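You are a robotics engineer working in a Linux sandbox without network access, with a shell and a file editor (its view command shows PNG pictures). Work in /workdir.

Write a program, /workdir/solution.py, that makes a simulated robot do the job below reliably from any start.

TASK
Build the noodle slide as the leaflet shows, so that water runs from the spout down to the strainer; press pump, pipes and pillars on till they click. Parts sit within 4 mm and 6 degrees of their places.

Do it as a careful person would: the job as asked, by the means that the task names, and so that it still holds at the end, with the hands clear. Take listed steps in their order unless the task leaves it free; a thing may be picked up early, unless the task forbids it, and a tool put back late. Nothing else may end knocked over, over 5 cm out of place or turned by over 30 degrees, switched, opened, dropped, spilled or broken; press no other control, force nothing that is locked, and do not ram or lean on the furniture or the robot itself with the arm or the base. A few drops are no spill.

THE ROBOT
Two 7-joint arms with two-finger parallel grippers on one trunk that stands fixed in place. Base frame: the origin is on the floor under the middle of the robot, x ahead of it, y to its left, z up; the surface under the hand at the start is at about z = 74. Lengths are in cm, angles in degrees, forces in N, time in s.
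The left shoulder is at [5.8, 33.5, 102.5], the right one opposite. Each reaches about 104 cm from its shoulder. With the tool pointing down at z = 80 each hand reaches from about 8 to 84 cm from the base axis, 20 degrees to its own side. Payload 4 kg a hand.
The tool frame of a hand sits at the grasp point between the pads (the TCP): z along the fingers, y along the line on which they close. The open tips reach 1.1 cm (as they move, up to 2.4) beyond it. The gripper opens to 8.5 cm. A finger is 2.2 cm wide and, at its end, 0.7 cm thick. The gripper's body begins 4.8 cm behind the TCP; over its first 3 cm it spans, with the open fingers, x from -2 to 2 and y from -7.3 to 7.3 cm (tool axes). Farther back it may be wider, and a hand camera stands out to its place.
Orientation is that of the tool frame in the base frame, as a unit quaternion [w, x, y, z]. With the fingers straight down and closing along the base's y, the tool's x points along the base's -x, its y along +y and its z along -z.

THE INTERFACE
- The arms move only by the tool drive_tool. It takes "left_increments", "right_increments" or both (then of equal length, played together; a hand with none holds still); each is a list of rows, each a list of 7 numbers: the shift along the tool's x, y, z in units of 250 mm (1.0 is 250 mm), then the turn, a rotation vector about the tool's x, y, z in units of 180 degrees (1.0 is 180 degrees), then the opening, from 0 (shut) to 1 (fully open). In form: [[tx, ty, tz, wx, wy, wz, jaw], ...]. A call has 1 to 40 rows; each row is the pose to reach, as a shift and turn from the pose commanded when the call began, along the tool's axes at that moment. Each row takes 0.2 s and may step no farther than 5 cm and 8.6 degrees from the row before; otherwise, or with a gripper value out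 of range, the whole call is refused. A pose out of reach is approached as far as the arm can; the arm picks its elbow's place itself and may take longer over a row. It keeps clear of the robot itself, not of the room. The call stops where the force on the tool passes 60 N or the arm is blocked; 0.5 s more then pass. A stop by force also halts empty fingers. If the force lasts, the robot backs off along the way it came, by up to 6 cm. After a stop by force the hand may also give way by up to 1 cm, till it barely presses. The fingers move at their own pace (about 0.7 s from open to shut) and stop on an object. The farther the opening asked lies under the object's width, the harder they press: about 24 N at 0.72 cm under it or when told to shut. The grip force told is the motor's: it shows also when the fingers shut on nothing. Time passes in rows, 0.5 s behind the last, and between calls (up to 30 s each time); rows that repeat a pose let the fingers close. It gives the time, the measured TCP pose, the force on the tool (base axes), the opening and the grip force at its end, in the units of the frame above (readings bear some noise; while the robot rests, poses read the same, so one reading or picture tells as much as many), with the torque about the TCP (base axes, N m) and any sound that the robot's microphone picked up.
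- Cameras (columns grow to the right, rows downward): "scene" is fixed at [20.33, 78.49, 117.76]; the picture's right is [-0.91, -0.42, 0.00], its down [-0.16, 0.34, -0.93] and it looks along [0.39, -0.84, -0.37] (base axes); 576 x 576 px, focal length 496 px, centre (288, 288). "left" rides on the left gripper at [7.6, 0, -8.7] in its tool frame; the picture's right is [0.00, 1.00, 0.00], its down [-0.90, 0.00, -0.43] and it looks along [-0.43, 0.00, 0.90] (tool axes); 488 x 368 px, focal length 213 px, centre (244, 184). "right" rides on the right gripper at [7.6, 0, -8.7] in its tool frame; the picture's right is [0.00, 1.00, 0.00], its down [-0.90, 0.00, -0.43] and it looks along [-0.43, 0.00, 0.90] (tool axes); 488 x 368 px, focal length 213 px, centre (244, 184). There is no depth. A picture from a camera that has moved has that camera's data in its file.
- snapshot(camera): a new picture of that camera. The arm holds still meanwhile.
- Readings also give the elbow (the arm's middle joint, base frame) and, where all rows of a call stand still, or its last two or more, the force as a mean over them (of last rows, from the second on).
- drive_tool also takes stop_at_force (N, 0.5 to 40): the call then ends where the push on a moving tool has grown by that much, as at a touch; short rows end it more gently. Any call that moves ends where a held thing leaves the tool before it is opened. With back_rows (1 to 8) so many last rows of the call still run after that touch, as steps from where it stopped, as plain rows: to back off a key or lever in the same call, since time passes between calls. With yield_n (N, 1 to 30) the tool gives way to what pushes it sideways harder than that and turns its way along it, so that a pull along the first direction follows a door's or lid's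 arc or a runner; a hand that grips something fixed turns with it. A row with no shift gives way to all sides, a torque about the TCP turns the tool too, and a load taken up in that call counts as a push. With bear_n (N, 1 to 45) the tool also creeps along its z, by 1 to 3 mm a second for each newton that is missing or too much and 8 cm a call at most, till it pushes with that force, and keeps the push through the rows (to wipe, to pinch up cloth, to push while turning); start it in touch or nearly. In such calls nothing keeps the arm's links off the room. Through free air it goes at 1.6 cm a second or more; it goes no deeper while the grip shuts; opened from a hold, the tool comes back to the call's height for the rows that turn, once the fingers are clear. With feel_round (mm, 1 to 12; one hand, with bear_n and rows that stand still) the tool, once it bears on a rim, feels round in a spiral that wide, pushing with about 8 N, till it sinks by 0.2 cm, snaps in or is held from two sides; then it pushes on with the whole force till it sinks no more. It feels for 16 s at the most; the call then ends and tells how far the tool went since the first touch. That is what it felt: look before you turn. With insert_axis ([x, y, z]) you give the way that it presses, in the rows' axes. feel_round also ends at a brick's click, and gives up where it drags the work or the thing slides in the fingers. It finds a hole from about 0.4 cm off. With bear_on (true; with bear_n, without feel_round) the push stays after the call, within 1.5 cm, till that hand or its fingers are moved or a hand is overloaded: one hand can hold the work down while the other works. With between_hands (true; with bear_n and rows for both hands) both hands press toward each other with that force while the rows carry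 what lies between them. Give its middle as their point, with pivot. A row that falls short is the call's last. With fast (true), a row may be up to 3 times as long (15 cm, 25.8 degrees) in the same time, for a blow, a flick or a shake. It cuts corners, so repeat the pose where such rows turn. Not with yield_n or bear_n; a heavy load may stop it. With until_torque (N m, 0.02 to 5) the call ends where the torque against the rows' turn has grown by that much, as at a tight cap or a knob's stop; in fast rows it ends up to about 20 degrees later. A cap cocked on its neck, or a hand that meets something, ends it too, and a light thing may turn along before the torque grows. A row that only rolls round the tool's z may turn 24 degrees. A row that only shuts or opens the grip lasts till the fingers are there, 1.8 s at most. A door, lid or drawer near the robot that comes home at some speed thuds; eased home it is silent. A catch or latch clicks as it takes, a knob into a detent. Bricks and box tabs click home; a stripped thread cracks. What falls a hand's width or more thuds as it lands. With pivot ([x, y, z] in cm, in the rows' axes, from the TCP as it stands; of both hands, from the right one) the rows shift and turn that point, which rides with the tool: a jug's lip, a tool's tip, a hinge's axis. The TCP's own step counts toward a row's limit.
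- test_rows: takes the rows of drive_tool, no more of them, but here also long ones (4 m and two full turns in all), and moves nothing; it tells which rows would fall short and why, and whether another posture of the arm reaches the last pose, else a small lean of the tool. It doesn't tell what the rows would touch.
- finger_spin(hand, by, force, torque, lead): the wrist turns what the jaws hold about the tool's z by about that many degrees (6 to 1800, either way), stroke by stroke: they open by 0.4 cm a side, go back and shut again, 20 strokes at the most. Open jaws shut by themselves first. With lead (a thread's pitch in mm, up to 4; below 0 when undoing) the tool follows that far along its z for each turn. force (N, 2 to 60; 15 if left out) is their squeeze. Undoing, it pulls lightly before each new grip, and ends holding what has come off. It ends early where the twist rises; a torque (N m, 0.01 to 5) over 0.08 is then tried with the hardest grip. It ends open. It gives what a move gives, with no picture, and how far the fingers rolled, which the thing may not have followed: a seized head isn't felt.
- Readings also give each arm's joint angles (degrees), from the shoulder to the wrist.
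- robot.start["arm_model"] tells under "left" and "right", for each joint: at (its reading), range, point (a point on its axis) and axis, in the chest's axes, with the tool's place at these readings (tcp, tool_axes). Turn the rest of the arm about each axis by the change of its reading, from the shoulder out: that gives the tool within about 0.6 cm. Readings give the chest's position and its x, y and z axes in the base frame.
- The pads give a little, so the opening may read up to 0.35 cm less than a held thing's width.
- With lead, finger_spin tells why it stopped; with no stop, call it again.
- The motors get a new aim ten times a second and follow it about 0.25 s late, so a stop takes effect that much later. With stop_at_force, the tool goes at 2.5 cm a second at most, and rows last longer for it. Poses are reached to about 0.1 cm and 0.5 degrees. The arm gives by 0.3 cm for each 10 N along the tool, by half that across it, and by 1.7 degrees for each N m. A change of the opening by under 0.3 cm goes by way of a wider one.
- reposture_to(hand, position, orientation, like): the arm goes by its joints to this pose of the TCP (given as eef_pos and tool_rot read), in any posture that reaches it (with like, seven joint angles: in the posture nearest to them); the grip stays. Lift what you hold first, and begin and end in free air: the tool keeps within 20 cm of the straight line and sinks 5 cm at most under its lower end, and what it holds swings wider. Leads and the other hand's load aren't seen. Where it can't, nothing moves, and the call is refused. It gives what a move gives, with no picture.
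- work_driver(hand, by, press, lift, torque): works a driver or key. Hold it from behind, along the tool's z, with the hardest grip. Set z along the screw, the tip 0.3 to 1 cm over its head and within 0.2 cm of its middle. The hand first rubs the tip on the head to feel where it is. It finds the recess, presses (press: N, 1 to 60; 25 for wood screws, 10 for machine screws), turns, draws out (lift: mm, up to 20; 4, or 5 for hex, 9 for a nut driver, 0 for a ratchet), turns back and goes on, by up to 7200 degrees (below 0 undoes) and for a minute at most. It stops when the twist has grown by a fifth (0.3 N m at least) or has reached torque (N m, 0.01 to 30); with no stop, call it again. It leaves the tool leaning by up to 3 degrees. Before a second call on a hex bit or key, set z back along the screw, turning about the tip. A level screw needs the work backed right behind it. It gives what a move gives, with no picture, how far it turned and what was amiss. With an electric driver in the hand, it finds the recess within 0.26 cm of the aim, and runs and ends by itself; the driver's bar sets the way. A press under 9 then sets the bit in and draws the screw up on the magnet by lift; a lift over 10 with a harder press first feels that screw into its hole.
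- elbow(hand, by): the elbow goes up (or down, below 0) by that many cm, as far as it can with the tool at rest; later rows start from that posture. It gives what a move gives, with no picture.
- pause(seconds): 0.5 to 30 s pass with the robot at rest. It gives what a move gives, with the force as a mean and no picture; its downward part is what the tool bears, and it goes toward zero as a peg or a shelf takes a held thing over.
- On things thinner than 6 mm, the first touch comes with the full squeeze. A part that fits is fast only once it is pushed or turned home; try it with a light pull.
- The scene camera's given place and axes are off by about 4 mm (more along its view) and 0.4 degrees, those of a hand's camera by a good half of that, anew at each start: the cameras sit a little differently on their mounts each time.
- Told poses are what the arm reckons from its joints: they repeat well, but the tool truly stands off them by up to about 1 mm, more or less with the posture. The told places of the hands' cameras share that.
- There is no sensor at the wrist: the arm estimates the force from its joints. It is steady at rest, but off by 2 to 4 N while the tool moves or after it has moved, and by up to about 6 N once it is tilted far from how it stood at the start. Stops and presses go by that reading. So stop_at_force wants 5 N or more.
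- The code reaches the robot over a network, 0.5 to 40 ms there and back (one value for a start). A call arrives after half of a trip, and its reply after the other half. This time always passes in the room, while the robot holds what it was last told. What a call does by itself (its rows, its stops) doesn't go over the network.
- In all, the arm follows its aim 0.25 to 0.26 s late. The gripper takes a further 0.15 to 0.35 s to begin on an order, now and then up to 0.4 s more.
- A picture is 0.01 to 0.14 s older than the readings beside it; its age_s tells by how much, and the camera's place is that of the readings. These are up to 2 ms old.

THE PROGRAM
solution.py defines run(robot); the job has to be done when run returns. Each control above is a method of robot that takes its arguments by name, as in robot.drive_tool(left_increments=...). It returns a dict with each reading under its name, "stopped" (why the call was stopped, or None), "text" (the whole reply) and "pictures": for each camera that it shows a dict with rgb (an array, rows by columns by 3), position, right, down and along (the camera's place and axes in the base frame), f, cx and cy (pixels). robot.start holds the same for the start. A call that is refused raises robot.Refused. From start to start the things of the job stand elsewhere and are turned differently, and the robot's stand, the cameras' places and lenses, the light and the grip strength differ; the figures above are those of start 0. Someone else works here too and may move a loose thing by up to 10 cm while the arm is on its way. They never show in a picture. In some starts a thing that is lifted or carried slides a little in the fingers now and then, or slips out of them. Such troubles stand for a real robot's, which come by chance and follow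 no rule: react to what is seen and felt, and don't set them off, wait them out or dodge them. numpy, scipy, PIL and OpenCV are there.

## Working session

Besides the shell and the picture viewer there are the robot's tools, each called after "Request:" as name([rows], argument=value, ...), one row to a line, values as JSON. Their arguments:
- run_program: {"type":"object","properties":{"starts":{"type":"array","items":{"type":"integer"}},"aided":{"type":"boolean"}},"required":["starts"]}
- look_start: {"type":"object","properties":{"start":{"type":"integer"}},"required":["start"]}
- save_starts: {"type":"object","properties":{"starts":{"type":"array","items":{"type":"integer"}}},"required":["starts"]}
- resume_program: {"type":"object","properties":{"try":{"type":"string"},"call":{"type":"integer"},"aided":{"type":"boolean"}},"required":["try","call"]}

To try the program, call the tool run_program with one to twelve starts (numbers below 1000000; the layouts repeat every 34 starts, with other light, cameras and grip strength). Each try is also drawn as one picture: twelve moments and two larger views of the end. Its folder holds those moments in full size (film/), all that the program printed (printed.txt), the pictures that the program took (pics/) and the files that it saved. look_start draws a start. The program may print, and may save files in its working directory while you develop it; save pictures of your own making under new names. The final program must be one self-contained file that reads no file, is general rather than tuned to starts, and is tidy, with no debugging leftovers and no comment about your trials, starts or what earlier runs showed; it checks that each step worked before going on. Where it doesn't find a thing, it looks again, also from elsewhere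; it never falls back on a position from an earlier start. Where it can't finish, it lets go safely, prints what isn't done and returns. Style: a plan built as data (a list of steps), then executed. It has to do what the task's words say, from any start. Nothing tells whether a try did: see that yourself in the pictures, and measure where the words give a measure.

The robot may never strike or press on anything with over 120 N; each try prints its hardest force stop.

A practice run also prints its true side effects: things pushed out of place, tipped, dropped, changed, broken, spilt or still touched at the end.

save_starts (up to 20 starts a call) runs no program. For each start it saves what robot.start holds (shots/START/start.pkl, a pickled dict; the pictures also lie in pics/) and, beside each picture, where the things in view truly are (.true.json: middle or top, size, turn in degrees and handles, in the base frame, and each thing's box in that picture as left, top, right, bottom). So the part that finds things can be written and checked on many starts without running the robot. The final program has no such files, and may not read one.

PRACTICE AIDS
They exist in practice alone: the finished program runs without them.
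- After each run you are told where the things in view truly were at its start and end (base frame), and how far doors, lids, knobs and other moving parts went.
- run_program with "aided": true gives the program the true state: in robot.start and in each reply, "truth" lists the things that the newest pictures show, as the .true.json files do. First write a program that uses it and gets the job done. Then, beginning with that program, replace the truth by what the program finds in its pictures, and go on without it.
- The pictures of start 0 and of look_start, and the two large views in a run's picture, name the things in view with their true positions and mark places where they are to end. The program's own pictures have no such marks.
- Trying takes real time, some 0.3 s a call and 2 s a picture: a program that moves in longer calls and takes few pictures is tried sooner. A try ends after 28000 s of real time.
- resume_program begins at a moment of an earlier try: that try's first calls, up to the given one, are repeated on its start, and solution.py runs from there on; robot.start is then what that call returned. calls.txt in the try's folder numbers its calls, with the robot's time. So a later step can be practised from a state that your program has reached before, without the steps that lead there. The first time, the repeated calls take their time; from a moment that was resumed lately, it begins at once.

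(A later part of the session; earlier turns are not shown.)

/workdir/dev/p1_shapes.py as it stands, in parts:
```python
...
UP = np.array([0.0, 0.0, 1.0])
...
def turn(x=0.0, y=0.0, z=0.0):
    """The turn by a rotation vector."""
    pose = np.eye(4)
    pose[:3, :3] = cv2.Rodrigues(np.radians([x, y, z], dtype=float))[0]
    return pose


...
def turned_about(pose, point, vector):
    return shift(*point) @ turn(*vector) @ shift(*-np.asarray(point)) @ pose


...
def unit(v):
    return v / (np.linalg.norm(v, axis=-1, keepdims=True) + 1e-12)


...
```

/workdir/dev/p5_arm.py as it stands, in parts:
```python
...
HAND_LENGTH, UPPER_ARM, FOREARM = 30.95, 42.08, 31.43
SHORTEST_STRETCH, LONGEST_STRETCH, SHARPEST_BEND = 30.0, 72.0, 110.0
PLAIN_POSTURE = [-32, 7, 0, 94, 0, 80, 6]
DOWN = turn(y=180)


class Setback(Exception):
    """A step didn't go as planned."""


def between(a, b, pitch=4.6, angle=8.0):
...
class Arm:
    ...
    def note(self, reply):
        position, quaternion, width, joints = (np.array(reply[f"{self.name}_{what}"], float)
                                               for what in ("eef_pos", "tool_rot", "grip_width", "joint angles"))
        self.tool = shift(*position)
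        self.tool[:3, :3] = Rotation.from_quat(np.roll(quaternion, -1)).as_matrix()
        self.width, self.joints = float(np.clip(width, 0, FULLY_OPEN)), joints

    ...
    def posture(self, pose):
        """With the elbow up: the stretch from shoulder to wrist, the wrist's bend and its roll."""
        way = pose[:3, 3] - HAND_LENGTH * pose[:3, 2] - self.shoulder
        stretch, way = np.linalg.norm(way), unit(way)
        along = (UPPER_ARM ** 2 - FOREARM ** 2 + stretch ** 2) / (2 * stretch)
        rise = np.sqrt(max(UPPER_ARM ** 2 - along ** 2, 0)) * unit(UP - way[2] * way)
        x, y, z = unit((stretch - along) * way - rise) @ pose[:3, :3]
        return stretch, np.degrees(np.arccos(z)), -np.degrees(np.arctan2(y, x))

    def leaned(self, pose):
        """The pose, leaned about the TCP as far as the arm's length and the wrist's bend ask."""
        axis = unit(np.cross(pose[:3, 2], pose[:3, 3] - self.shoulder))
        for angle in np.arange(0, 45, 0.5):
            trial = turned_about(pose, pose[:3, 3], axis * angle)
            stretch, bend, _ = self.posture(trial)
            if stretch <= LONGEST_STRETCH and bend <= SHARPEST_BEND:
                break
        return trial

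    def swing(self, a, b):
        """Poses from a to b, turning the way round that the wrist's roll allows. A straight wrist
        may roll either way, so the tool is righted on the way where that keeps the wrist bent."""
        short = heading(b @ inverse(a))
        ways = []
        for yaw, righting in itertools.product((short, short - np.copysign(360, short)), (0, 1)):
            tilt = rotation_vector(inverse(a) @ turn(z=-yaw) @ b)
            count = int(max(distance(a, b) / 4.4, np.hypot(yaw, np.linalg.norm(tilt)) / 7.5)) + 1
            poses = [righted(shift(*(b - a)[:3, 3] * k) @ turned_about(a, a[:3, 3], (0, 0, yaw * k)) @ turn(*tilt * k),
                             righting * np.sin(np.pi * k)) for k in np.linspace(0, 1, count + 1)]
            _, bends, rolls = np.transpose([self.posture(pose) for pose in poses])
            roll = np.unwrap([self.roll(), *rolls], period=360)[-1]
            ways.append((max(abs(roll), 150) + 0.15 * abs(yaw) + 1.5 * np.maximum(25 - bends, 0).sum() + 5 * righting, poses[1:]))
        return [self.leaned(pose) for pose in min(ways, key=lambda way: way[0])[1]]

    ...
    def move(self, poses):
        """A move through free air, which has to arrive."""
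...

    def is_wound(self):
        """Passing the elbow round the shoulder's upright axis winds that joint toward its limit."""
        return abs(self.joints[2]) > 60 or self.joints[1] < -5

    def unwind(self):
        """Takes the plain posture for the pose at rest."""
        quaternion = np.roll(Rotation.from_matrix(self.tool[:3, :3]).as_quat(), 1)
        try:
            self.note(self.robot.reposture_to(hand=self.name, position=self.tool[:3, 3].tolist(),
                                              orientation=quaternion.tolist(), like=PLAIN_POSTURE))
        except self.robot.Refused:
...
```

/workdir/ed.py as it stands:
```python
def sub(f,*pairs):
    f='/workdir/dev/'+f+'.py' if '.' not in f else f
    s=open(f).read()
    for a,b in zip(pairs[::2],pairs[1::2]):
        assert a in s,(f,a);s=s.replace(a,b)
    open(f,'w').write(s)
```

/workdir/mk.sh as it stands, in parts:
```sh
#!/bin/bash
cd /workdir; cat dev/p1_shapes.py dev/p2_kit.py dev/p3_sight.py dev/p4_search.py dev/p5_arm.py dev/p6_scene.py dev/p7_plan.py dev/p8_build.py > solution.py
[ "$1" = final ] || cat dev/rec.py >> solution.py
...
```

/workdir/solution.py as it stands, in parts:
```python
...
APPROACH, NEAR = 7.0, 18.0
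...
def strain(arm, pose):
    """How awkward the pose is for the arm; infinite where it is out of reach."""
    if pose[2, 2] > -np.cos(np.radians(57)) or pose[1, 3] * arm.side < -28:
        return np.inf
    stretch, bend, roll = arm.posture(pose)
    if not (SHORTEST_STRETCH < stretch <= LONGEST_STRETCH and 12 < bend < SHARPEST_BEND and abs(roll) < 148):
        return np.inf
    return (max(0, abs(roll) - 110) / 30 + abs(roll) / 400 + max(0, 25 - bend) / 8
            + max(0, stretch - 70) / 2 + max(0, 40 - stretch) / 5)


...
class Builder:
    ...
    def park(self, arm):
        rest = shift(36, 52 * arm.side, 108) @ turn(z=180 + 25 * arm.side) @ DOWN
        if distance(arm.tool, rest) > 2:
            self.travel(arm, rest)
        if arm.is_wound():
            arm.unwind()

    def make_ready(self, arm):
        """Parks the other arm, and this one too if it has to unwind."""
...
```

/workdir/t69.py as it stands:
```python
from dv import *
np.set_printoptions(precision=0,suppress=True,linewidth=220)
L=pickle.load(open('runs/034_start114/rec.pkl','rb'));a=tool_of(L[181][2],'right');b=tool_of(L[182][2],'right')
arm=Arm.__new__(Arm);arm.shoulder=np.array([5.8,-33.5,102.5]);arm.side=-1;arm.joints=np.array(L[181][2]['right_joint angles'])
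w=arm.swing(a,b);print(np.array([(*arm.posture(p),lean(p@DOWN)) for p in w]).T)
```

```bash
cd /workdir; python - <<'EOF'
from ed import sub
sub('p5_arm','''DOWN = turn(y=180)

''','''DOWN = turn(y=180)

# stretch: from shoulder to wrist; bend and roll: of the wrist; droop: how far the hand points below
# the forearm's line; front: how far the wrist is before the robot.
Posture = namedtuple("Posture", "stretch bend roll droop front")

''',
'''        """With the elbow up: the stretch from shoulder to wrist, the wrist's bend and its roll."""
        way = pose[:3, 3] - HAND_LENGTH * pose[:3, 2] - self.shoulder
        stretch, way = np.linalg.norm(way), unit(way)
        along = (UPPER_ARM ** 2 - FOREARM ** 2 + stretch ** 2) / (2 * stretch)
        rise = np.sqrt(max(UPPER_ARM ** 2 - along ** 2, 0)) * unit(UP - way[2] * way)
        x, y, z = unit((stretch - along) * way - rise) @ pose[:3, :3]
        return stretch, np.degrees(np.arccos(z)), -np.degrees(np.arctan2(y, x))
''','''        """How the arm has the tool at the pose, with the elbow up."""
        wrist = pose[:3, 3] - HAND_LENGTH * pose[:3, 2]
        stretch, way = np.linalg.norm(wrist - self.shoulder), unit(wrist - self.shoulder)
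        up = unit(UP - way[2] * way)
        slope = np.arccos(np.clip((FOREARM ** 2 - UPPER_ARM ** 2 + stretch ** 2) / (2 * FOREARM * stretch), -1, 1))
        x, y, z = (np.cos(slope) * way - np.sin(slope) * up) @ pose[:3, :3]
        below = -(np.sin(slope) * way + np.cos(slope) * up) @ pose[:3, 2]
        return Posture(stretch, *np.degrees([np.arccos(z), -np.arctan2(y, x), np.arcsin(below)]), wrist[0])
''',
'''            stretch, bend, _ = self.posture(trial)
            if stretch <= LONGEST_STRETCH and bend <= SHARPEST_BEND:
''','''            posture = self.posture(trial)
            if posture.stretch <= LONGEST_STRETCH and posture.bend <= SHARPEST_BEND:
''',
'''        """Poses from a to b, turning the way round that the wrist's roll allows. A straight wrist
        may roll either way, so the tool is righted on the way where that keeps the wrist bent."""
''','''        """Poses from a to b, turning the way round that the wrist's roll allows. The tool is righted
        on the way where that keeps the wrist off the body, or bent: a straight one may flip over."""
''',
'''            _, bends, rolls = np.transpose([self.posture(pose) for pose in poses])
            roll = np.unwrap([self.roll(), *rolls], period=360)[-1]
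            ways.append((max(abs(roll), 150) + 0.15 * abs(yaw) + 1.5 * np.maximum(25 - bends, 0).sum() + 5 * righting, poses[1:]))
''','''            postures = [self.posture(pose) for pose in poses]
            rolls = np.unwrap([self.roll()] + [posture.roll + 180 * self.is_flipped() for posture in postures], period=360)
            straits = sum(max(20 - posture.droop, 0) + 2 * max(23 - posture.front, 0) for posture in postures)
            ways.append((max(abs(rolls[-1]), 150) + 0.15 * abs(yaw) + min(straits, 40) + 5 * righting + 0.01 * straits, poses[1:]))
''',
'''    def is_wound(self):
        """Passing the elbow round the shoulder's upright axis winds that joint toward its limit."""
        return abs(self.joints[2]) > 60 or self.joints[1] < -5

    def unwind(self):
        """Takes the plain posture for the pose at rest."""
        quaternion = np.roll(Rotation.from_matrix(self.tool[:3, :3]).as_quat(), 1)
        try:
            self.note(self.robot.reposture_to(hand=self.name, position=self.tool[:3, 3].tolist(),
''','''    def is_flipped(self):
        return bool(self.joints[5] < 0)

    def is_wound(self):
        """Passing the elbow round the shoulder's upright axis winds that joint toward its limit."""
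        return abs(self.joints[2]) > 60 or self.joints[1] < -5 or self.is_flipped()

    def unwind(self):
        """Takes the plain posture. A flipped wrist has to straighten for that, so the hand ends raised."""
        pose = self.tool @ turned_about(np.eye(4), -HAND_LENGTH * UP, (0, 55 * self.is_flipped(), 0))
        quaternion = np.roll(Rotation.from_matrix(pose[:3, :3]).as_quat(), 1)
        try:
            self.note(self.robot.reposture_to(hand=self.name, position=pose[:3, 3].tolist(),
''')
sub('p7_plan','''    stretch, bend, roll = arm.posture(pose)
    if not (SHORTEST_STRETCH < stretch <= LONGEST_STRETCH and 12 < bend < SHARPEST_BEND and abs(roll) < 148):
        return np.inf
    return (max(0, abs(roll) - 110) / 30 + abs(roll) / 400 + max(0, 25 - bend) / 8
''','''    stretch, bend, roll, droop, front = arm.posture(pose)
    if not (SHORTEST_STRETCH < stretch <= LONGEST_STRETCH and bend < SHARPEST_BEND and abs(roll) < 148
            and droop > 10 and front - APPROACH * pose[0, 2] > 22):
        return np.inf
    return (max(0, abs(roll) - 110) / 30 + abs(roll) / 400 + max(0, 25 - droop) / 8
''')
sub('p8_build','''            arm.unwind()
''','''            arm.unwind()
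            arm.move([rest])
''')
EOF
python t69.py; cat dev/p1_shapes.py dev/p2_kit.py dev/p3_sight.py dev/p4_search.py dev/p5_arm.py > solution.py; cat >> solution.py <<'EOF'
def run(robot):
    a=Arm.__new__(Arm);a.robot=robot;a.name='right';a.side=-1;a.shoulder=np.array([5.8,-33.5,102.5]);a.opening=6.2;a.closed=False;a.heard='';a.held=None
    a.note(robot.pause(seconds=0.5));print(a.joints,a.tool[:3,3]);T=a.tool
    a.unwind();print(a.joints,a.tool[:3,3]);a.move([T]);print(a.joints,a.tool[:3,3])
EOF
python t22.py 037_start119:80-82 | cut -c1-200
```

```text
[[  43.   44.   46.   47.   47.   48.   48.   48.   48.   47.   47.   46.   45.   44.   43.   42.   40.   39.   38.   37.   37.   36.   36.   36.   36.   37.   37.   38.   39.   41.   42.]
 [  56.   57.   58.   59.   60.   61.   61.   61.   60.   59.   57.   55.   53.   51.   49.   47.   44.   43.   41.   41.   40.   41.   42.   44.   47.   49.   53.   56.   60.   63.   67.]
 [  26.   28.   29.   29.   28.   26.   24.   21.   18.   14.   10.    5.   -0.   -6.  -12.  -19.  -27.  -36.  -45.  -55.  -66.  -76.  -86.  -95. -104. -111. -118. -124. -129. -133. -137.]
 [  21.   27.   32.   37.   41.   44.   47.   49.   50.   51.   51.   50.   49.   47.   45.   43.   41.   39.   37.   36.   35.   34.   34.   35.   36.   38.   41.   44.   47.   50.   54.]
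 [  31.   32.   34.   36.   38.   39.   41.   42.   42.   43.   43.   43.   43.   42.   42.   41.   40.   39.   38.   37.   36.   35.   35.   35.   35.   35.   36.   37.   38.   40.   41.]
 [  48.   45.   43.   40.   37.   35.   32.   30.   27.   25.   23.   21.   19.   17.   16.   15.   15.   15.   16.   17.   18.   20.   22.   25.   27.   29.   32.   34.   37.   40.   42.]]
80 right 5 goal [ 44.1 -36.9  90.9] z [ 0.6  0.  -0.8] post [  22.6   18.1 -166.8  -16.6   24.5] err 3.5 0.3 J [-63.2  52.3 -85.4 145.1 -63.4 -55.6  78.7] E [ 19.8 -62.9 128.7] 
81 right 3 goal [ 46.4 -36.9  96. ] z [ 0.6  0.  -0.8] post [ 27.6   6.2 -98.1  -0.1  26.9] err 0.1 0.2 J [ -76.7   40.8 -100.1  137.5  -87.4  -45.7   97.9] E [ 11.  -59.6 134.7] 
82 right 10 goal [ 36. -52. 108.] z [-0.  0. -1.] post [50.8 80.1 -6.5 80.1 36. ] err 0.1 0.4 J [ -87.4   41.6 -104.1   92.1 -139.7  -97.4  140.3] E [  5.9 -60.5 134.4] 
```

Request:
resume_program(try="037_start119", call=81)

```text
start 119: the program ran to its end; ended at 159 s after 3 calls; force stops 0; side effects: none; picture: runs/038_start119/film.png
truly, at the start (base frame, cm): green chute middle [45.6, 39.5, 76.4], turned -93.0 degrees; green chute middle [53.6, 34.5, 76.4], turned 87.0 degrees; green chute middle [67.0, 36.0, 76.4], turned -86.0 degrees; green chute middle [77.9, 41.2, 76.4], turned -104.0 degrees; blue filter sleeve middle [39.9, -15.1, 75.4], turned 82.0 degrees; water spout middle [36.7, 19.0, 75.6], turned 92.0 degrees; noodle strainer middle [51.2, -16.9, 76.0], turned 180.0 degrees; red relish pot middle [65.7, -21.5, 76.0], turned 150.0 degrees; red relish pot middle [51.4, -34.9, 76.0], turned -179.0 degrees; red pillar middle [64.7, -12.2, 82.4], turned -69.0 degrees; yellow pillar middle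 [79.0, -27.3, 80.4], turned -142.0 degrees; blue pillar middle [75.6, -14.0, 78.4], turned -43.0 degrees; white pillar middle [64.5, -38.6, 76.4], turned -155.0 degrees; little white pump middle [43.7, -26.7, 76.4], turned -15.0 degrees; long green pipe middle [58.1, -32.4, 79.9], turned -58.0 degrees; short brown pipe middle [67.4, -28.2, 78.3], turned -79.0 degrees
truly, at the end (base frame, cm): green chute middle [45.6, 39.5, 76.4], turned -93.0 degrees; green chute middle [53.6, 34.5, 76.4], turned 87.0 degrees; green chute middle [67.0, 36.0, 76.4], turned -86.0 degrees; green chute middle [77.9, 41.2, 76.4], turned -104.0 degrees; blue filter sleeve middle [61.7, 50.6, 75.4], turned 149.0 degrees; water spout middle [36.7, 19.0, 75.6], turned 92.0 degrees; noodle strainer middle [51.2, -16.9, 76.0], turned 180.0 degrees; red relish pot middle [65.7, -21.5, 76.0], turned 150.0 degrees; red relish pot middle [52.4, -36.8, 76.0], turned -168.0 degrees; red pillar middle [64.7, -12.2, 82.4], turned -69.0 degrees; yellow pillar middle [79.0, -27.3, 80.4], turned -142.0 degrees; blue pillar middle [75.6, -14.0, 78.4], turned -43.0 degrees; white pillar middle [64.5, -38.6, 76.4], turned -155.0 degrees; little white pump middle [43.7, -26.7, 76.4], turned -15.0 degrees; long green pipe middle [58.1, -32.4, 79.9], turned -58.0 degrees; short brown pipe middle [67.4, -28.2, 78.3], turned -79.0 degrees
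[ -76.6   40.9 -100.1  137.5  -87.3  -45.8   97.8] [ 46.5  -36.83  96.  ]
[-69.    7.5 -62.1 137.6   9.5 -54.6   0.7] [ 57.84 -36.81 122.18]
[-67.    7.1 -59.6 137.6  61.6  -0.4 -52.1] [ 46.58 -36.84  96.04]
```

```bash
cd /workdir && ls && cat mk.sh && wc -l dev/*.py && cat solution.py | head -60
```

```text
chk.py
close.pkl
dev
dev_016
dev_022
dev_030
dev_033
dv.py
e.py
ed.py
fake.py
gains.npy
gains_old.npy
lab_start.pkl
mk.sh
mont.py
mount0.pkl
o1.txt
o2.txt
o3.txt
o4.txt
pics
runs
sc_022_start37.pkl
sc_022_start47.pkl
sc_022_start49.pkl
sc_022_start53.pkl
sc_022_start70.pkl
shots
solution.py
spout.pkl
spout_scan.npy
spout_scan2.npy
start0
t1.py
t10.py
t11.py
t12.py
t13.py
t14.py
t15.py
t16.py
t17.py
t18.py
t19.py
t2.py
t20.py
t21.py
t22.py
t23.py
t24.py
t25.py
t26.py
t27.py
t28.py
t29.py
t3.py
t30.py
t31.py
t32.py
t33.py
t34.py
t35.py
t36.py
t37.py
t38.py
t39.py
t4.py
t40.py
t41.py
t42.py
t43.py
t44.py
t45.py
t46.py
t47.py
t48.py
t49.py
t5.py
t50.py
t51.py
t52.py
t53.py
t54.py
t55.py
t56.py
t57.py
t58.py
t59.py
t6.py
t60.py
t61.py
t62.py
t63.py
t64.py
t65.py
t66.py
t67.py
t68.py
t69.py
t7.py
t70.py
t8.py
t9.py
util.py
v
#!/bin/bash
cd /workdir; cat dev/p1_shapes.py dev/p2_kit.py dev/p3_sight.py dev/p4_search.py dev/p5_arm.py dev/p6_scene.py dev/p7_plan.py dev/p8_build.py > solution.py
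[ "$1" = final ] || cat dev/rec.py >> solution.py
python -c "import solution" && wc -l solution.py
    69 dev/base.py
    19 dev/e1.py
    54 dev/e2.py
    34 dev/e3.py
    42 dev/e4.py
    19 dev/e5.py
    13 dev/e6.py
   154 dev/p1_shapes.py
   172 dev/p2_kit.py
   266 dev/p3_sight.py
    95 dev/p4_search.py
   176 dev/p5_arm.py
   315 dev/p6_scene.py
   257 dev/p7_plan.py
   320 dev/p8_build.py
   136 dev/rec.py
  2141 total
"""Builds the noodle slide in the order of its leaflet.

Every part is known as a small mesh. The hand cameras find the parts by fitting these meshes to
their pictures, a planner chooses hand, grip and path by reach and clearance, and each step of
PLAN is checked by feel and by sight before the next one begins. Lengths in cm, angles in degrees.
"""
import functools
import itertools
from collections import Counter, namedtuple

import cv2
import numpy as np
from scipy.spatial import cKDTree
from scipy.spatial.transform import Rotation

# ---------------------------------------------------------------- poses (4 x 4 matrices)

UP = np.array([0.0, 0.0, 1.0])


def shift(x=0.0, y=0.0, z=0.0):
    pose = np.eye(4)
    pose[:3, 3] = x, y, z
    return pose


def turn(x=0.0, y=0.0, z=0.0):
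    """The turn by a rotation vector."""
    pose = np.eye(4)
    pose[:3, :3] = cv2.Rodrigues(np.radians([x, y, z], dtype=float))[0]
    return pose


def twist(v):
    return shift(*v[:3]) @ turn(*v[3:6])


def inverse(pose):
    back = np.eye(4)
    back[:3, :3] = pose[:3, :3].T
    back[:3, 3] = -pose[:3, 3] @ pose[:3, :3]
    return back


def apply(pose, points):
    return np.asarray(points, float) @ pose[:3, :3].T + pose[:3, 3]


def rotation_vector(pose):
    return Rotation.from_matrix(pose[:3, :3]).as_rotvec(degrees=True)


def angle_between(a, b):
    return np.linalg.norm(rotation_vector(inverse(a) @ b))


def turned_about(pose, point, vector):
    return shift(*point) @ turn(*vector) @ shift(*-np.asarray(point)) @ pose
```

```bash
cd /workdir && cat dev/p1_shapes.py dev/p2_kit.py
```

```text
"""Builds the noodle slide in the order of its leaflet.

Every part is known as a small mesh. The hand cameras find the parts by fitting these meshes to
their pictures, a planner chooses hand, grip and path by reach and clearance, and each step of
PLAN is checked by feel and by sight before the next one begins. Lengths in cm, angles in degrees.
"""
import functools
import itertools
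from collections import Counter, namedtuple

import cv2
import numpy as np
from scipy.spatial import cKDTree
from scipy.spatial.transform import Rotation

# ---------------------------------------------------------------- poses (4 x 4 matrices)

UP = np.array([0.0, 0.0, 1.0])


def shift(x=0.0, y=0.0, z=0.0):
    pose = np.eye(4)
    pose[:3, 3] = x, y, z
    return pose


def turn(x=0.0, y=0.0, z=0.0):
    """The turn by a rotation vector."""
    pose = np.eye(4)
    pose[:3, :3] = cv2.Rodrigues(np.radians([x, y, z], dtype=float))[0]
    return pose


def twist(v):
    return shift(*v[:3]) @ turn(*v[3:6])


def inverse(pose):
    back = np.eye(4)
    back[:3, :3] = pose[:3, :3].T
    back[:3, 3] = -pose[:3, 3] @ pose[:3, :3]
    return back


def apply(pose, points):
    return np.asarray(points, float) @ pose[:3, :3].T + pose[:3, 3]


def rotation_vector(pose):
    return Rotation.from_matrix(pose[:3, :3]).as_rotvec(degrees=True)


def angle_between(a, b):
    return np.linalg.norm(rotation_vector(inverse(a) @ b))


def turned_about(pose, point, vector):
    return shift(*point) @ turn(*vector) @ shift(*-np.asarray(point)) @ pose


def heading(pose):
    return np.degrees(np.arctan2(pose[1, 0] - pose[0, 1], pose[0, 0] + pose[1, 1]))


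def lean(pose):
    return np.degrees(np.arccos(np.clip(pose[2, 2], -1, 1)))


def is_fallen(pose):
    return bool(lean(pose) > 45)


def distance(a, b):
    return np.linalg.norm(a[:3, 3] - b[:3, 3])


def wrapped(angle, period=360.0):
    return (angle + period / 2) % period - period / 2


def unit(v):
    return v / (np.linalg.norm(v, axis=-1, keepdims=True) + 1e-12)


def lattice(xs, ys, pitch, z):
    """Points on a level grid between the given bounds."""
    x, y = np.meshgrid(np.arange(xs[0], xs[1] + 1e-6, pitch), np.arange(ys[0], ys[1] + 1e-6, pitch))
    return np.stack([x.ravel(), y.ravel(), np.full(x.size, z)], 1)


# ---------------------------------------------------------------- meshes

# EDGE isn't a colour: it stands for any sharp change of colour.
DARK, WHITE, RED, YELLOW, BLUE, CYAN, GREEN, LIME, BROWN, TAN, PALE, EDGE = range(12)


def skin(rings, colour):
    """Triangles from each ring of points to the next, and their colours."""
    a, b, c, d = rings[:-1, :-1], rings[:-1, 1:], rings[1:, 1:], rings[1:, :-1]
    triangles = np.stack([np.stack([a, b, c], 2), np.stack([a, c, d], 2)], 2).reshape(-1, 3, 3)
    return triangles, np.repeat(np.broadcast_to(colour, len(a)), 2 * a.shape[1])


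def lathe(profile, colour, sides=24, arc=360.0, start=0.0):
    """The skin swept by a profile of (radius, height) that runs outward, up and inward."""
    angles = np.radians(start + np.linspace(0, arc, sides + 1))
    return skin(np.array([[(r * np.cos(a), r * np.sin(a), z) for a in angles] for r, z in profile]), colour)


def square(profile, colour):
    """The same with a square section; the profile gives half widths."""
    return lathe([(r * np.sqrt(2), z) for r, z in profile], colour, 4, start=45)


def block(low, high, colour):
    triangles, colours = square([(0, 0), (0.5, 0), (0.5, 1), (0, 1)], colour)
    return (triangles + (0.5, 0.5, 0)) * np.subtract(high, low) + low, colours


def moved(pose, piece):
    return apply(pose, piece[0]), piece[1]


class Mesh:
    """Coloured triangles, the edges between them and a cloud of points on them."""

    def __init__(self, *pieces):
        corners = np.concatenate([p[0] for p in pieces])
        normals = np.cross(corners[:, 1] - corners[:, 0], corners[:, 2] - corners[:, 0])
        areas = np.linalg.norm(normals, axis=1) / 2
        real = areas > 1e-6
        self.corners, self.normals = corners[real], unit(normals[real])
        self.colours = np.concatenate([p[1] for p in pieces])[real]
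        self.low, self.high = corners.min((0, 1)), corners.max((0, 1))
        self.box = np.array([(self.low, self.high)])
        self.middle = (self.low + self.high) / 2
        self.radius = np.linalg.norm(corners - self.middle, axis=2).max()

        self.vertices, index = np.unique(self.corners.reshape(-1, 3).round(4) + 0.0, axis=0, return_inverse=True)
        sharing = {}
        for face, triple in enumerate(index.reshape(-1, 3)):
            for pair in itertools.combinations(sorted(triple), 2):
                sharing.setdefault(pair, []).append(face)
        self.ends = self.vertices[np.array(list(sharing))]
        self.sides = np.array([(faces[0], faces[-1]) for faces in sharing.values()])
        first, second = self.sides.T
        self.creases = ((np.sum(self.normals[first] * self.normals[second], 1) < 0.77)
                        | (self.colours[first] != self.colours[second]) | (first == second))

        random = np.random.default_rng(0)
        self.cloud_faces = random.choice(real.sum(), int(min(5 * areas.sum(), 4000)) + 20, p=areas[real] / areas[real].sum())
        mix = random.dirichlet((1, 1, 1), len(self.cloud_faces))
        self.cloud = np.einsum("nk,nkd->nd", mix, self.corners[self.cloud_faces])
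        self.points = np.concatenate([self.cloud, self.vertices])


# ---------------------------------------------------------------- the kit

TABLE = 74.0
FLOOR = 0.6
PEG = 1.0
POSTS = {"red": (-8.5, 1.6), "yellow": (-1.6, -8.5), "blue": (8.5, -1.6), "white": (1.6, 8.5)}
PUMP_PEG = (-4.5, 4.5)
STRAINER_RING = (-9.1, 9.5)
POT_RINGS = ((-2.1, -2.55), (3.5, -0.37))


def pillar_mesh(height, colour):
    shoulder = height - 1.3
    return Mesh(square([(0, 0), (0.7, 0), (1.58, 0), (1.58, 1.8), (0.98, 1.8), (0.98, shoulder), (0.68, shoulder),
                        (0.68, height - 0.05), (0, height - 0.05)], [DARK] + [colour] * 3 + [TAN] * 2 + [colour] * 2))


def pipe_mesh(height, colour):
    shoulder = height - 1.3
    return Mesh(lathe([(0, 0), (1.35, 0), (1.35, 1.5), (0.9, 2.0), (0.9, shoulder), (0.62, shoulder), (0.62, height),
                       (0.42, height), (0.42, shoulder), (0, shoulder)], [colour] * 7 + [DARK] * 2, 20))


def pump_mesh():
    return Mesh(lathe([(0, 0), (0.65, 0), (1.82, 0), (1.82, 3.25), (1.6, 3.48), (0.63, 3.48), (0.63, 4.78), (0.42, 4.78),
                       (0.42, 3.5), (0, 3.5)], [DARK] + [WHITE] * 6 + [DARK] * 2))


def cup_mesh(foot, rim, colour, rim_colour):
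    return Mesh(lathe([(0, 0), (foot, 0), (foot, 0.75), (rim, 4), (rim - 0.22, 4), (foot - 0.22, 0.4), (0, 0.4)],
                      [colour] * 3 + [rim_colour] + [colour] * 2, 28))


def chute_mesh():
    """Water runs along +x; the socket stands at the origin."""
    back, wall, mouth, outer, inner = -9.11, -8.81, 9.14, 2.22, 1.97
    trough = [lathe([(0, back), (outer, back), (outer, mouth), (inner, mouth), (inner, wall), (0, wall)],
                    [GREEN, GREEN, LIME, LIME, GREEN], 12, 180, -90),
              block((0, -outer, back), (0.01, outer, wall), GREEN)]
    trough += [block((0, side, wall), (0.01, side + outer - inner, mouth), GREEN) for side in (-outer, inner)]
    return Mesh(*[moved(shift(z=4.1) @ turn(y=94.1), piece) for piece in trough],
                block((-1.95, -1.4, 0), (1.95, 1.4, 1.5), GREEN))


def spout_mesh():
    """The nozzle points along +x; the cap stands at the origin."""
    circle = [(0, 0.47 * np.cos(a), 0.47 * np.sin(a)) for a in np.linspace(0, 2 * np.pi, 13)]
    bend = [shift(5.0, 0, 1.6) @ turn(y=angle) @ shift(z=0.8) for angle in (0, 30, 60, 90)]
    path = [bend[0] @ shift(-3.4), *bend, bend[-1] @ shift(0.9)]
    return Mesh(lathe([(0, 0), (1.61, 0), (1.61, 2.8), (1.3, 3.18), (0, 3.18)], GREEN),
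                skin(np.array([apply(pose, circle) for pose in path]), PALE))


def mark_pieces():
    """The basin's coloured plates and pegs."""
    plates = [moved(shift(*POSTS[name], FLOOR), square([(1.94, 0), (0.68, 0), (0.68, PEG), (0, PEG)], colour))
              for name, colour in (("red", RED), ("yellow", YELLOW), ("blue", BLUE), ("white", WHITE))]
    return plates + [moved(shift(*PUMP_PEG, FLOOR), lathe([(0.61, 0), (0.61, PEG), (0, PEG)], WHITE, 16))]


def wall_pieces():
    x, y = 14.0, 14.8
    return [block((*low, 0), (*high, 3.55), DARK) for low, high in
            (((-x, -y), (0.4 - x, y)), ((x - 0.4, -y), (x, y)), ((-x, -y), (x, 0.4 - y)), ((-x, y - 0.4), (x, y)))]


def ring_pieces():
    return [moved(shift(*place, FLOOR), lathe([(inner + 0.35, 0), (inner + 0.35, 0.55), (inner, 0.55), (inner, 0)], DARK))
            for place, inner in ((STRAINER_RING, 2.95), (POT_RINGS[0], 2.35), (POT_RINGS[1], 2.35))]


def leaflet_piece(ys, zs, colour):
    return moved(turn(y=27), block((0, ys[0], zs[0]), (0.1, ys[1], zs[1]), colour))


MARKS = Mesh(*mark_pieces())
BASIN = Mesh(*mark_pieces(), *wall_pieces(), *ring_pieces())
LEAFLET = Mesh(leaflet_piece((-21, 21), (0, 29.7), WHITE))
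LEAFLET_PRINT = Mesh(*[leaflet_piece((y - 3, y + 3), (z, z + 4), DARK) for y in range(-16, 17, 8) for z in (11, 20)],
                     *[leaflet_piece(ys, (2, 7.5), DARK) for ys in ((-18, -11), (-6, 2))],
                     *[leaflet_piece((-21, 21), zs, WHITE) for zs in ((0, 1), (8.6, 9.8), (16.5, 19))],
                     *[leaflet_piece(ys, (0, 9), WHITE) for ys in ((-21, -18.5), (-10, -7), (3.5, 5), (19.8, 21))])


def grounded(mesh, pose):
    """The pose, shifted so that the mesh touches the ground with the middle of its axis over the origin."""
    x, y, _ = apply(pose, mesh.middle * UP)
    return shift(-x, -y, -apply(pose, mesh.vertices)[:, 2].min()) @ pose


def at_rest(mesh, start, rolls=(0,)):
    """The pose near start in which the mesh's weight lies lowest."""
    weight = mesh.cloud.mean(0)
    poses = [grounded(mesh, turn(roll, pitch) @ start) for roll in rolls for pitch in np.arange(-20, 20.1, 0.5)]
    return min(poses, key=lambda pose: apply(pose, weight)[2])


class Kind:
    """A sort of part. It looks the same after a turn by period (0: after any turn), and it is
    gripped with the TCP at height over its foot, where it is width wide. A part that has the
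    table's colour is spotted by its cue, a piece of its outline.

    rests are the poses in which it can stay on the table: standing, on its sides and, if it
    overturns, upside down. Let go in one of the releases, it comes to stand.
    """

    def __init__(self, name, mesh, period, height, width, cue=None, overturns=False):
        self.name, self.mesh, self.period, self.height, self.width = name, mesh, period, height, width
        self.cues = [cue, mesh] if cue else [mesh]
        self.spins = np.arange(0, 360, period or 15)
        if period < 360:
            self.sides, self.releases = [at_rest(mesh, turn(y=90))], [np.eye(4)]
        else:
            self.sides = [at_rest(mesh, turn(x=roll), range(-16, 17)) for roll in (90, -90)]
            self.releases = [np.eye(4)] + [shift(z=0.55) @ grounded(mesh, turn(x=roll)) for roll in (16, -16)]
        self.rests = [np.eye(4), *self.sides] + [at_rest(mesh, turn(x=180))] * overturns

    def alike(self, pose, reference):
        """Of the poses that look like this one, the one nearest to the reference."""
        spin = heading(inverse(pose) @ reference)
        return pose @ turn(z=spin - wrapped(spin, self.period) if self.period else spin)


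CHUTE = Kind("chute", chute_mesh(), 360, 3.7, 4.4, overturns=True)
RED_PILLAR = Kind("red pillar", pillar_mesh(16.8, RED), 90, 13.0, 2.0)
YELLOW_PILLAR = Kind("yellow pillar", pillar_mesh(12.8, YELLOW), 90, 9.0, 2.0)
BLUE_PILLAR = Kind("blue pillar", pillar_mesh(8.8, BLUE), 90, 5.4, 2.0)
WHITE_PILLAR = Kind("white pillar", pillar_mesh(4.8, WHITE), 90, 2.9, 3.2)
POT = Kind("red pot", cup_mesh(2.2, 2.48, RED, RED), 0, 3.5, 4.95, overturns=True)
STRAINER = Kind("strainer", cup_mesh(2.83, 3.87, TAN, PALE), 0, 4.2, 7.75, Mesh(lathe([(3.95, 4), (3.55, 4)], EDGE)), True)
SLEEVE = Kind("blue sleeve", Mesh(lathe([(1.9, 0), (2.16, 0), (2.16, 2.8), (1.9, 2.8), (1.9, 0)], CYAN)), 0, 3.0, 4.35)
GREEN_PIPE = Kind("green pipe", pipe_mesh(11.8, GREEN), 0, 8.2, 1.8)
BROWN_PIPE = Kind("brown pipe", pipe_mesh(8.6, BROWN), 0, 5.2, 1.8)
SPOUT = Kind("spout", spout_mesh(), 360, 2.9, 3.2, overturns=True)
PUMP = Kind("pump", pump_mesh(), 0, 3.0, 3.6)

# The easiest to tell come first.
KIT = [CHUTE] * 4 + [POT] * 2 + [RED_PILLAR, YELLOW_PILLAR, SLEEVE, BLUE_PILLAR, BROWN_PIPE, GREEN_PIPE, SPOUT,
                                 STRAINER, PUMP, WHITE_PILLAR]


# ---------------------------------------------------------------- the plan

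Step = namedtuple("Step", "text kind place depth clicks")


def at(spot, z=FLOOR, yaw=0.0):
    """A place in the basin's frame."""
    return shift(*spot, z) @ turn(z=yaw)


# depth is how far the part slides from first touch to its seat.
PLAN = [
    Step("press the pump onto the round peg", PUMP, at(PUMP_PEG), 1.0, True),
    Step("slip the blue sleeve over the pump", SLEEVE, at(PUMP_PEG), 3.5, False),
    Step("set a red pot into the near ring", POT, at(POT_RINGS[0]), 0.6, False),
    Step("set a red pot into the far ring", POT, at(POT_RINGS[1]), 0.6, False),
    Step("set the strainer into the large ring", STRAINER, at(STRAINER_RING), 0.6, False),
    Step("press the green pipe onto the pump", GREEN_PIPE, at(PUMP_PEG, 4.0), 1.3, True),
    Step("press the white pillar onto the white peg", WHITE_PILLAR, at(POSTS["white"]), 1.0, True),
    Step("press the blue pillar onto the blue peg", BLUE_PILLAR, at(POSTS["blue"]), 1.0, True),
    Step("press the yellow pillar onto the yellow peg", YELLOW_PILLAR, at(POSTS["yellow"]), 1.0, True),
    Step("press the red pillar onto the red peg", RED_PILLAR, at(POSTS["red"]), 1.0, True),
    Step("set a chute on the white pillar", CHUTE, at(POSTS["white"], 4.0, 180), 1.3, False),
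    Step("set a chute on the blue pillar", CHUTE, at(POSTS["blue"], 8.0, 90), 1.3, False),
    Step("set a chute on the yellow pillar", CHUTE, at(POSTS["yellow"], 12.0, 0), 1.3, False),
    Step("set a chute on the red pillar", CHUTE, at(POSTS["red"], 16.0, -90), 1.3, False),
    Step("press the brown pipe onto the green pipe", BROWN_PIPE, at(PUMP_PEG, 14.4), 1.3, True),
    Step("set the spout on the brown pipe, over the top chute", SPOUT, at(PUMP_PEG, 21.6, 135), 1.3, False),
]
```

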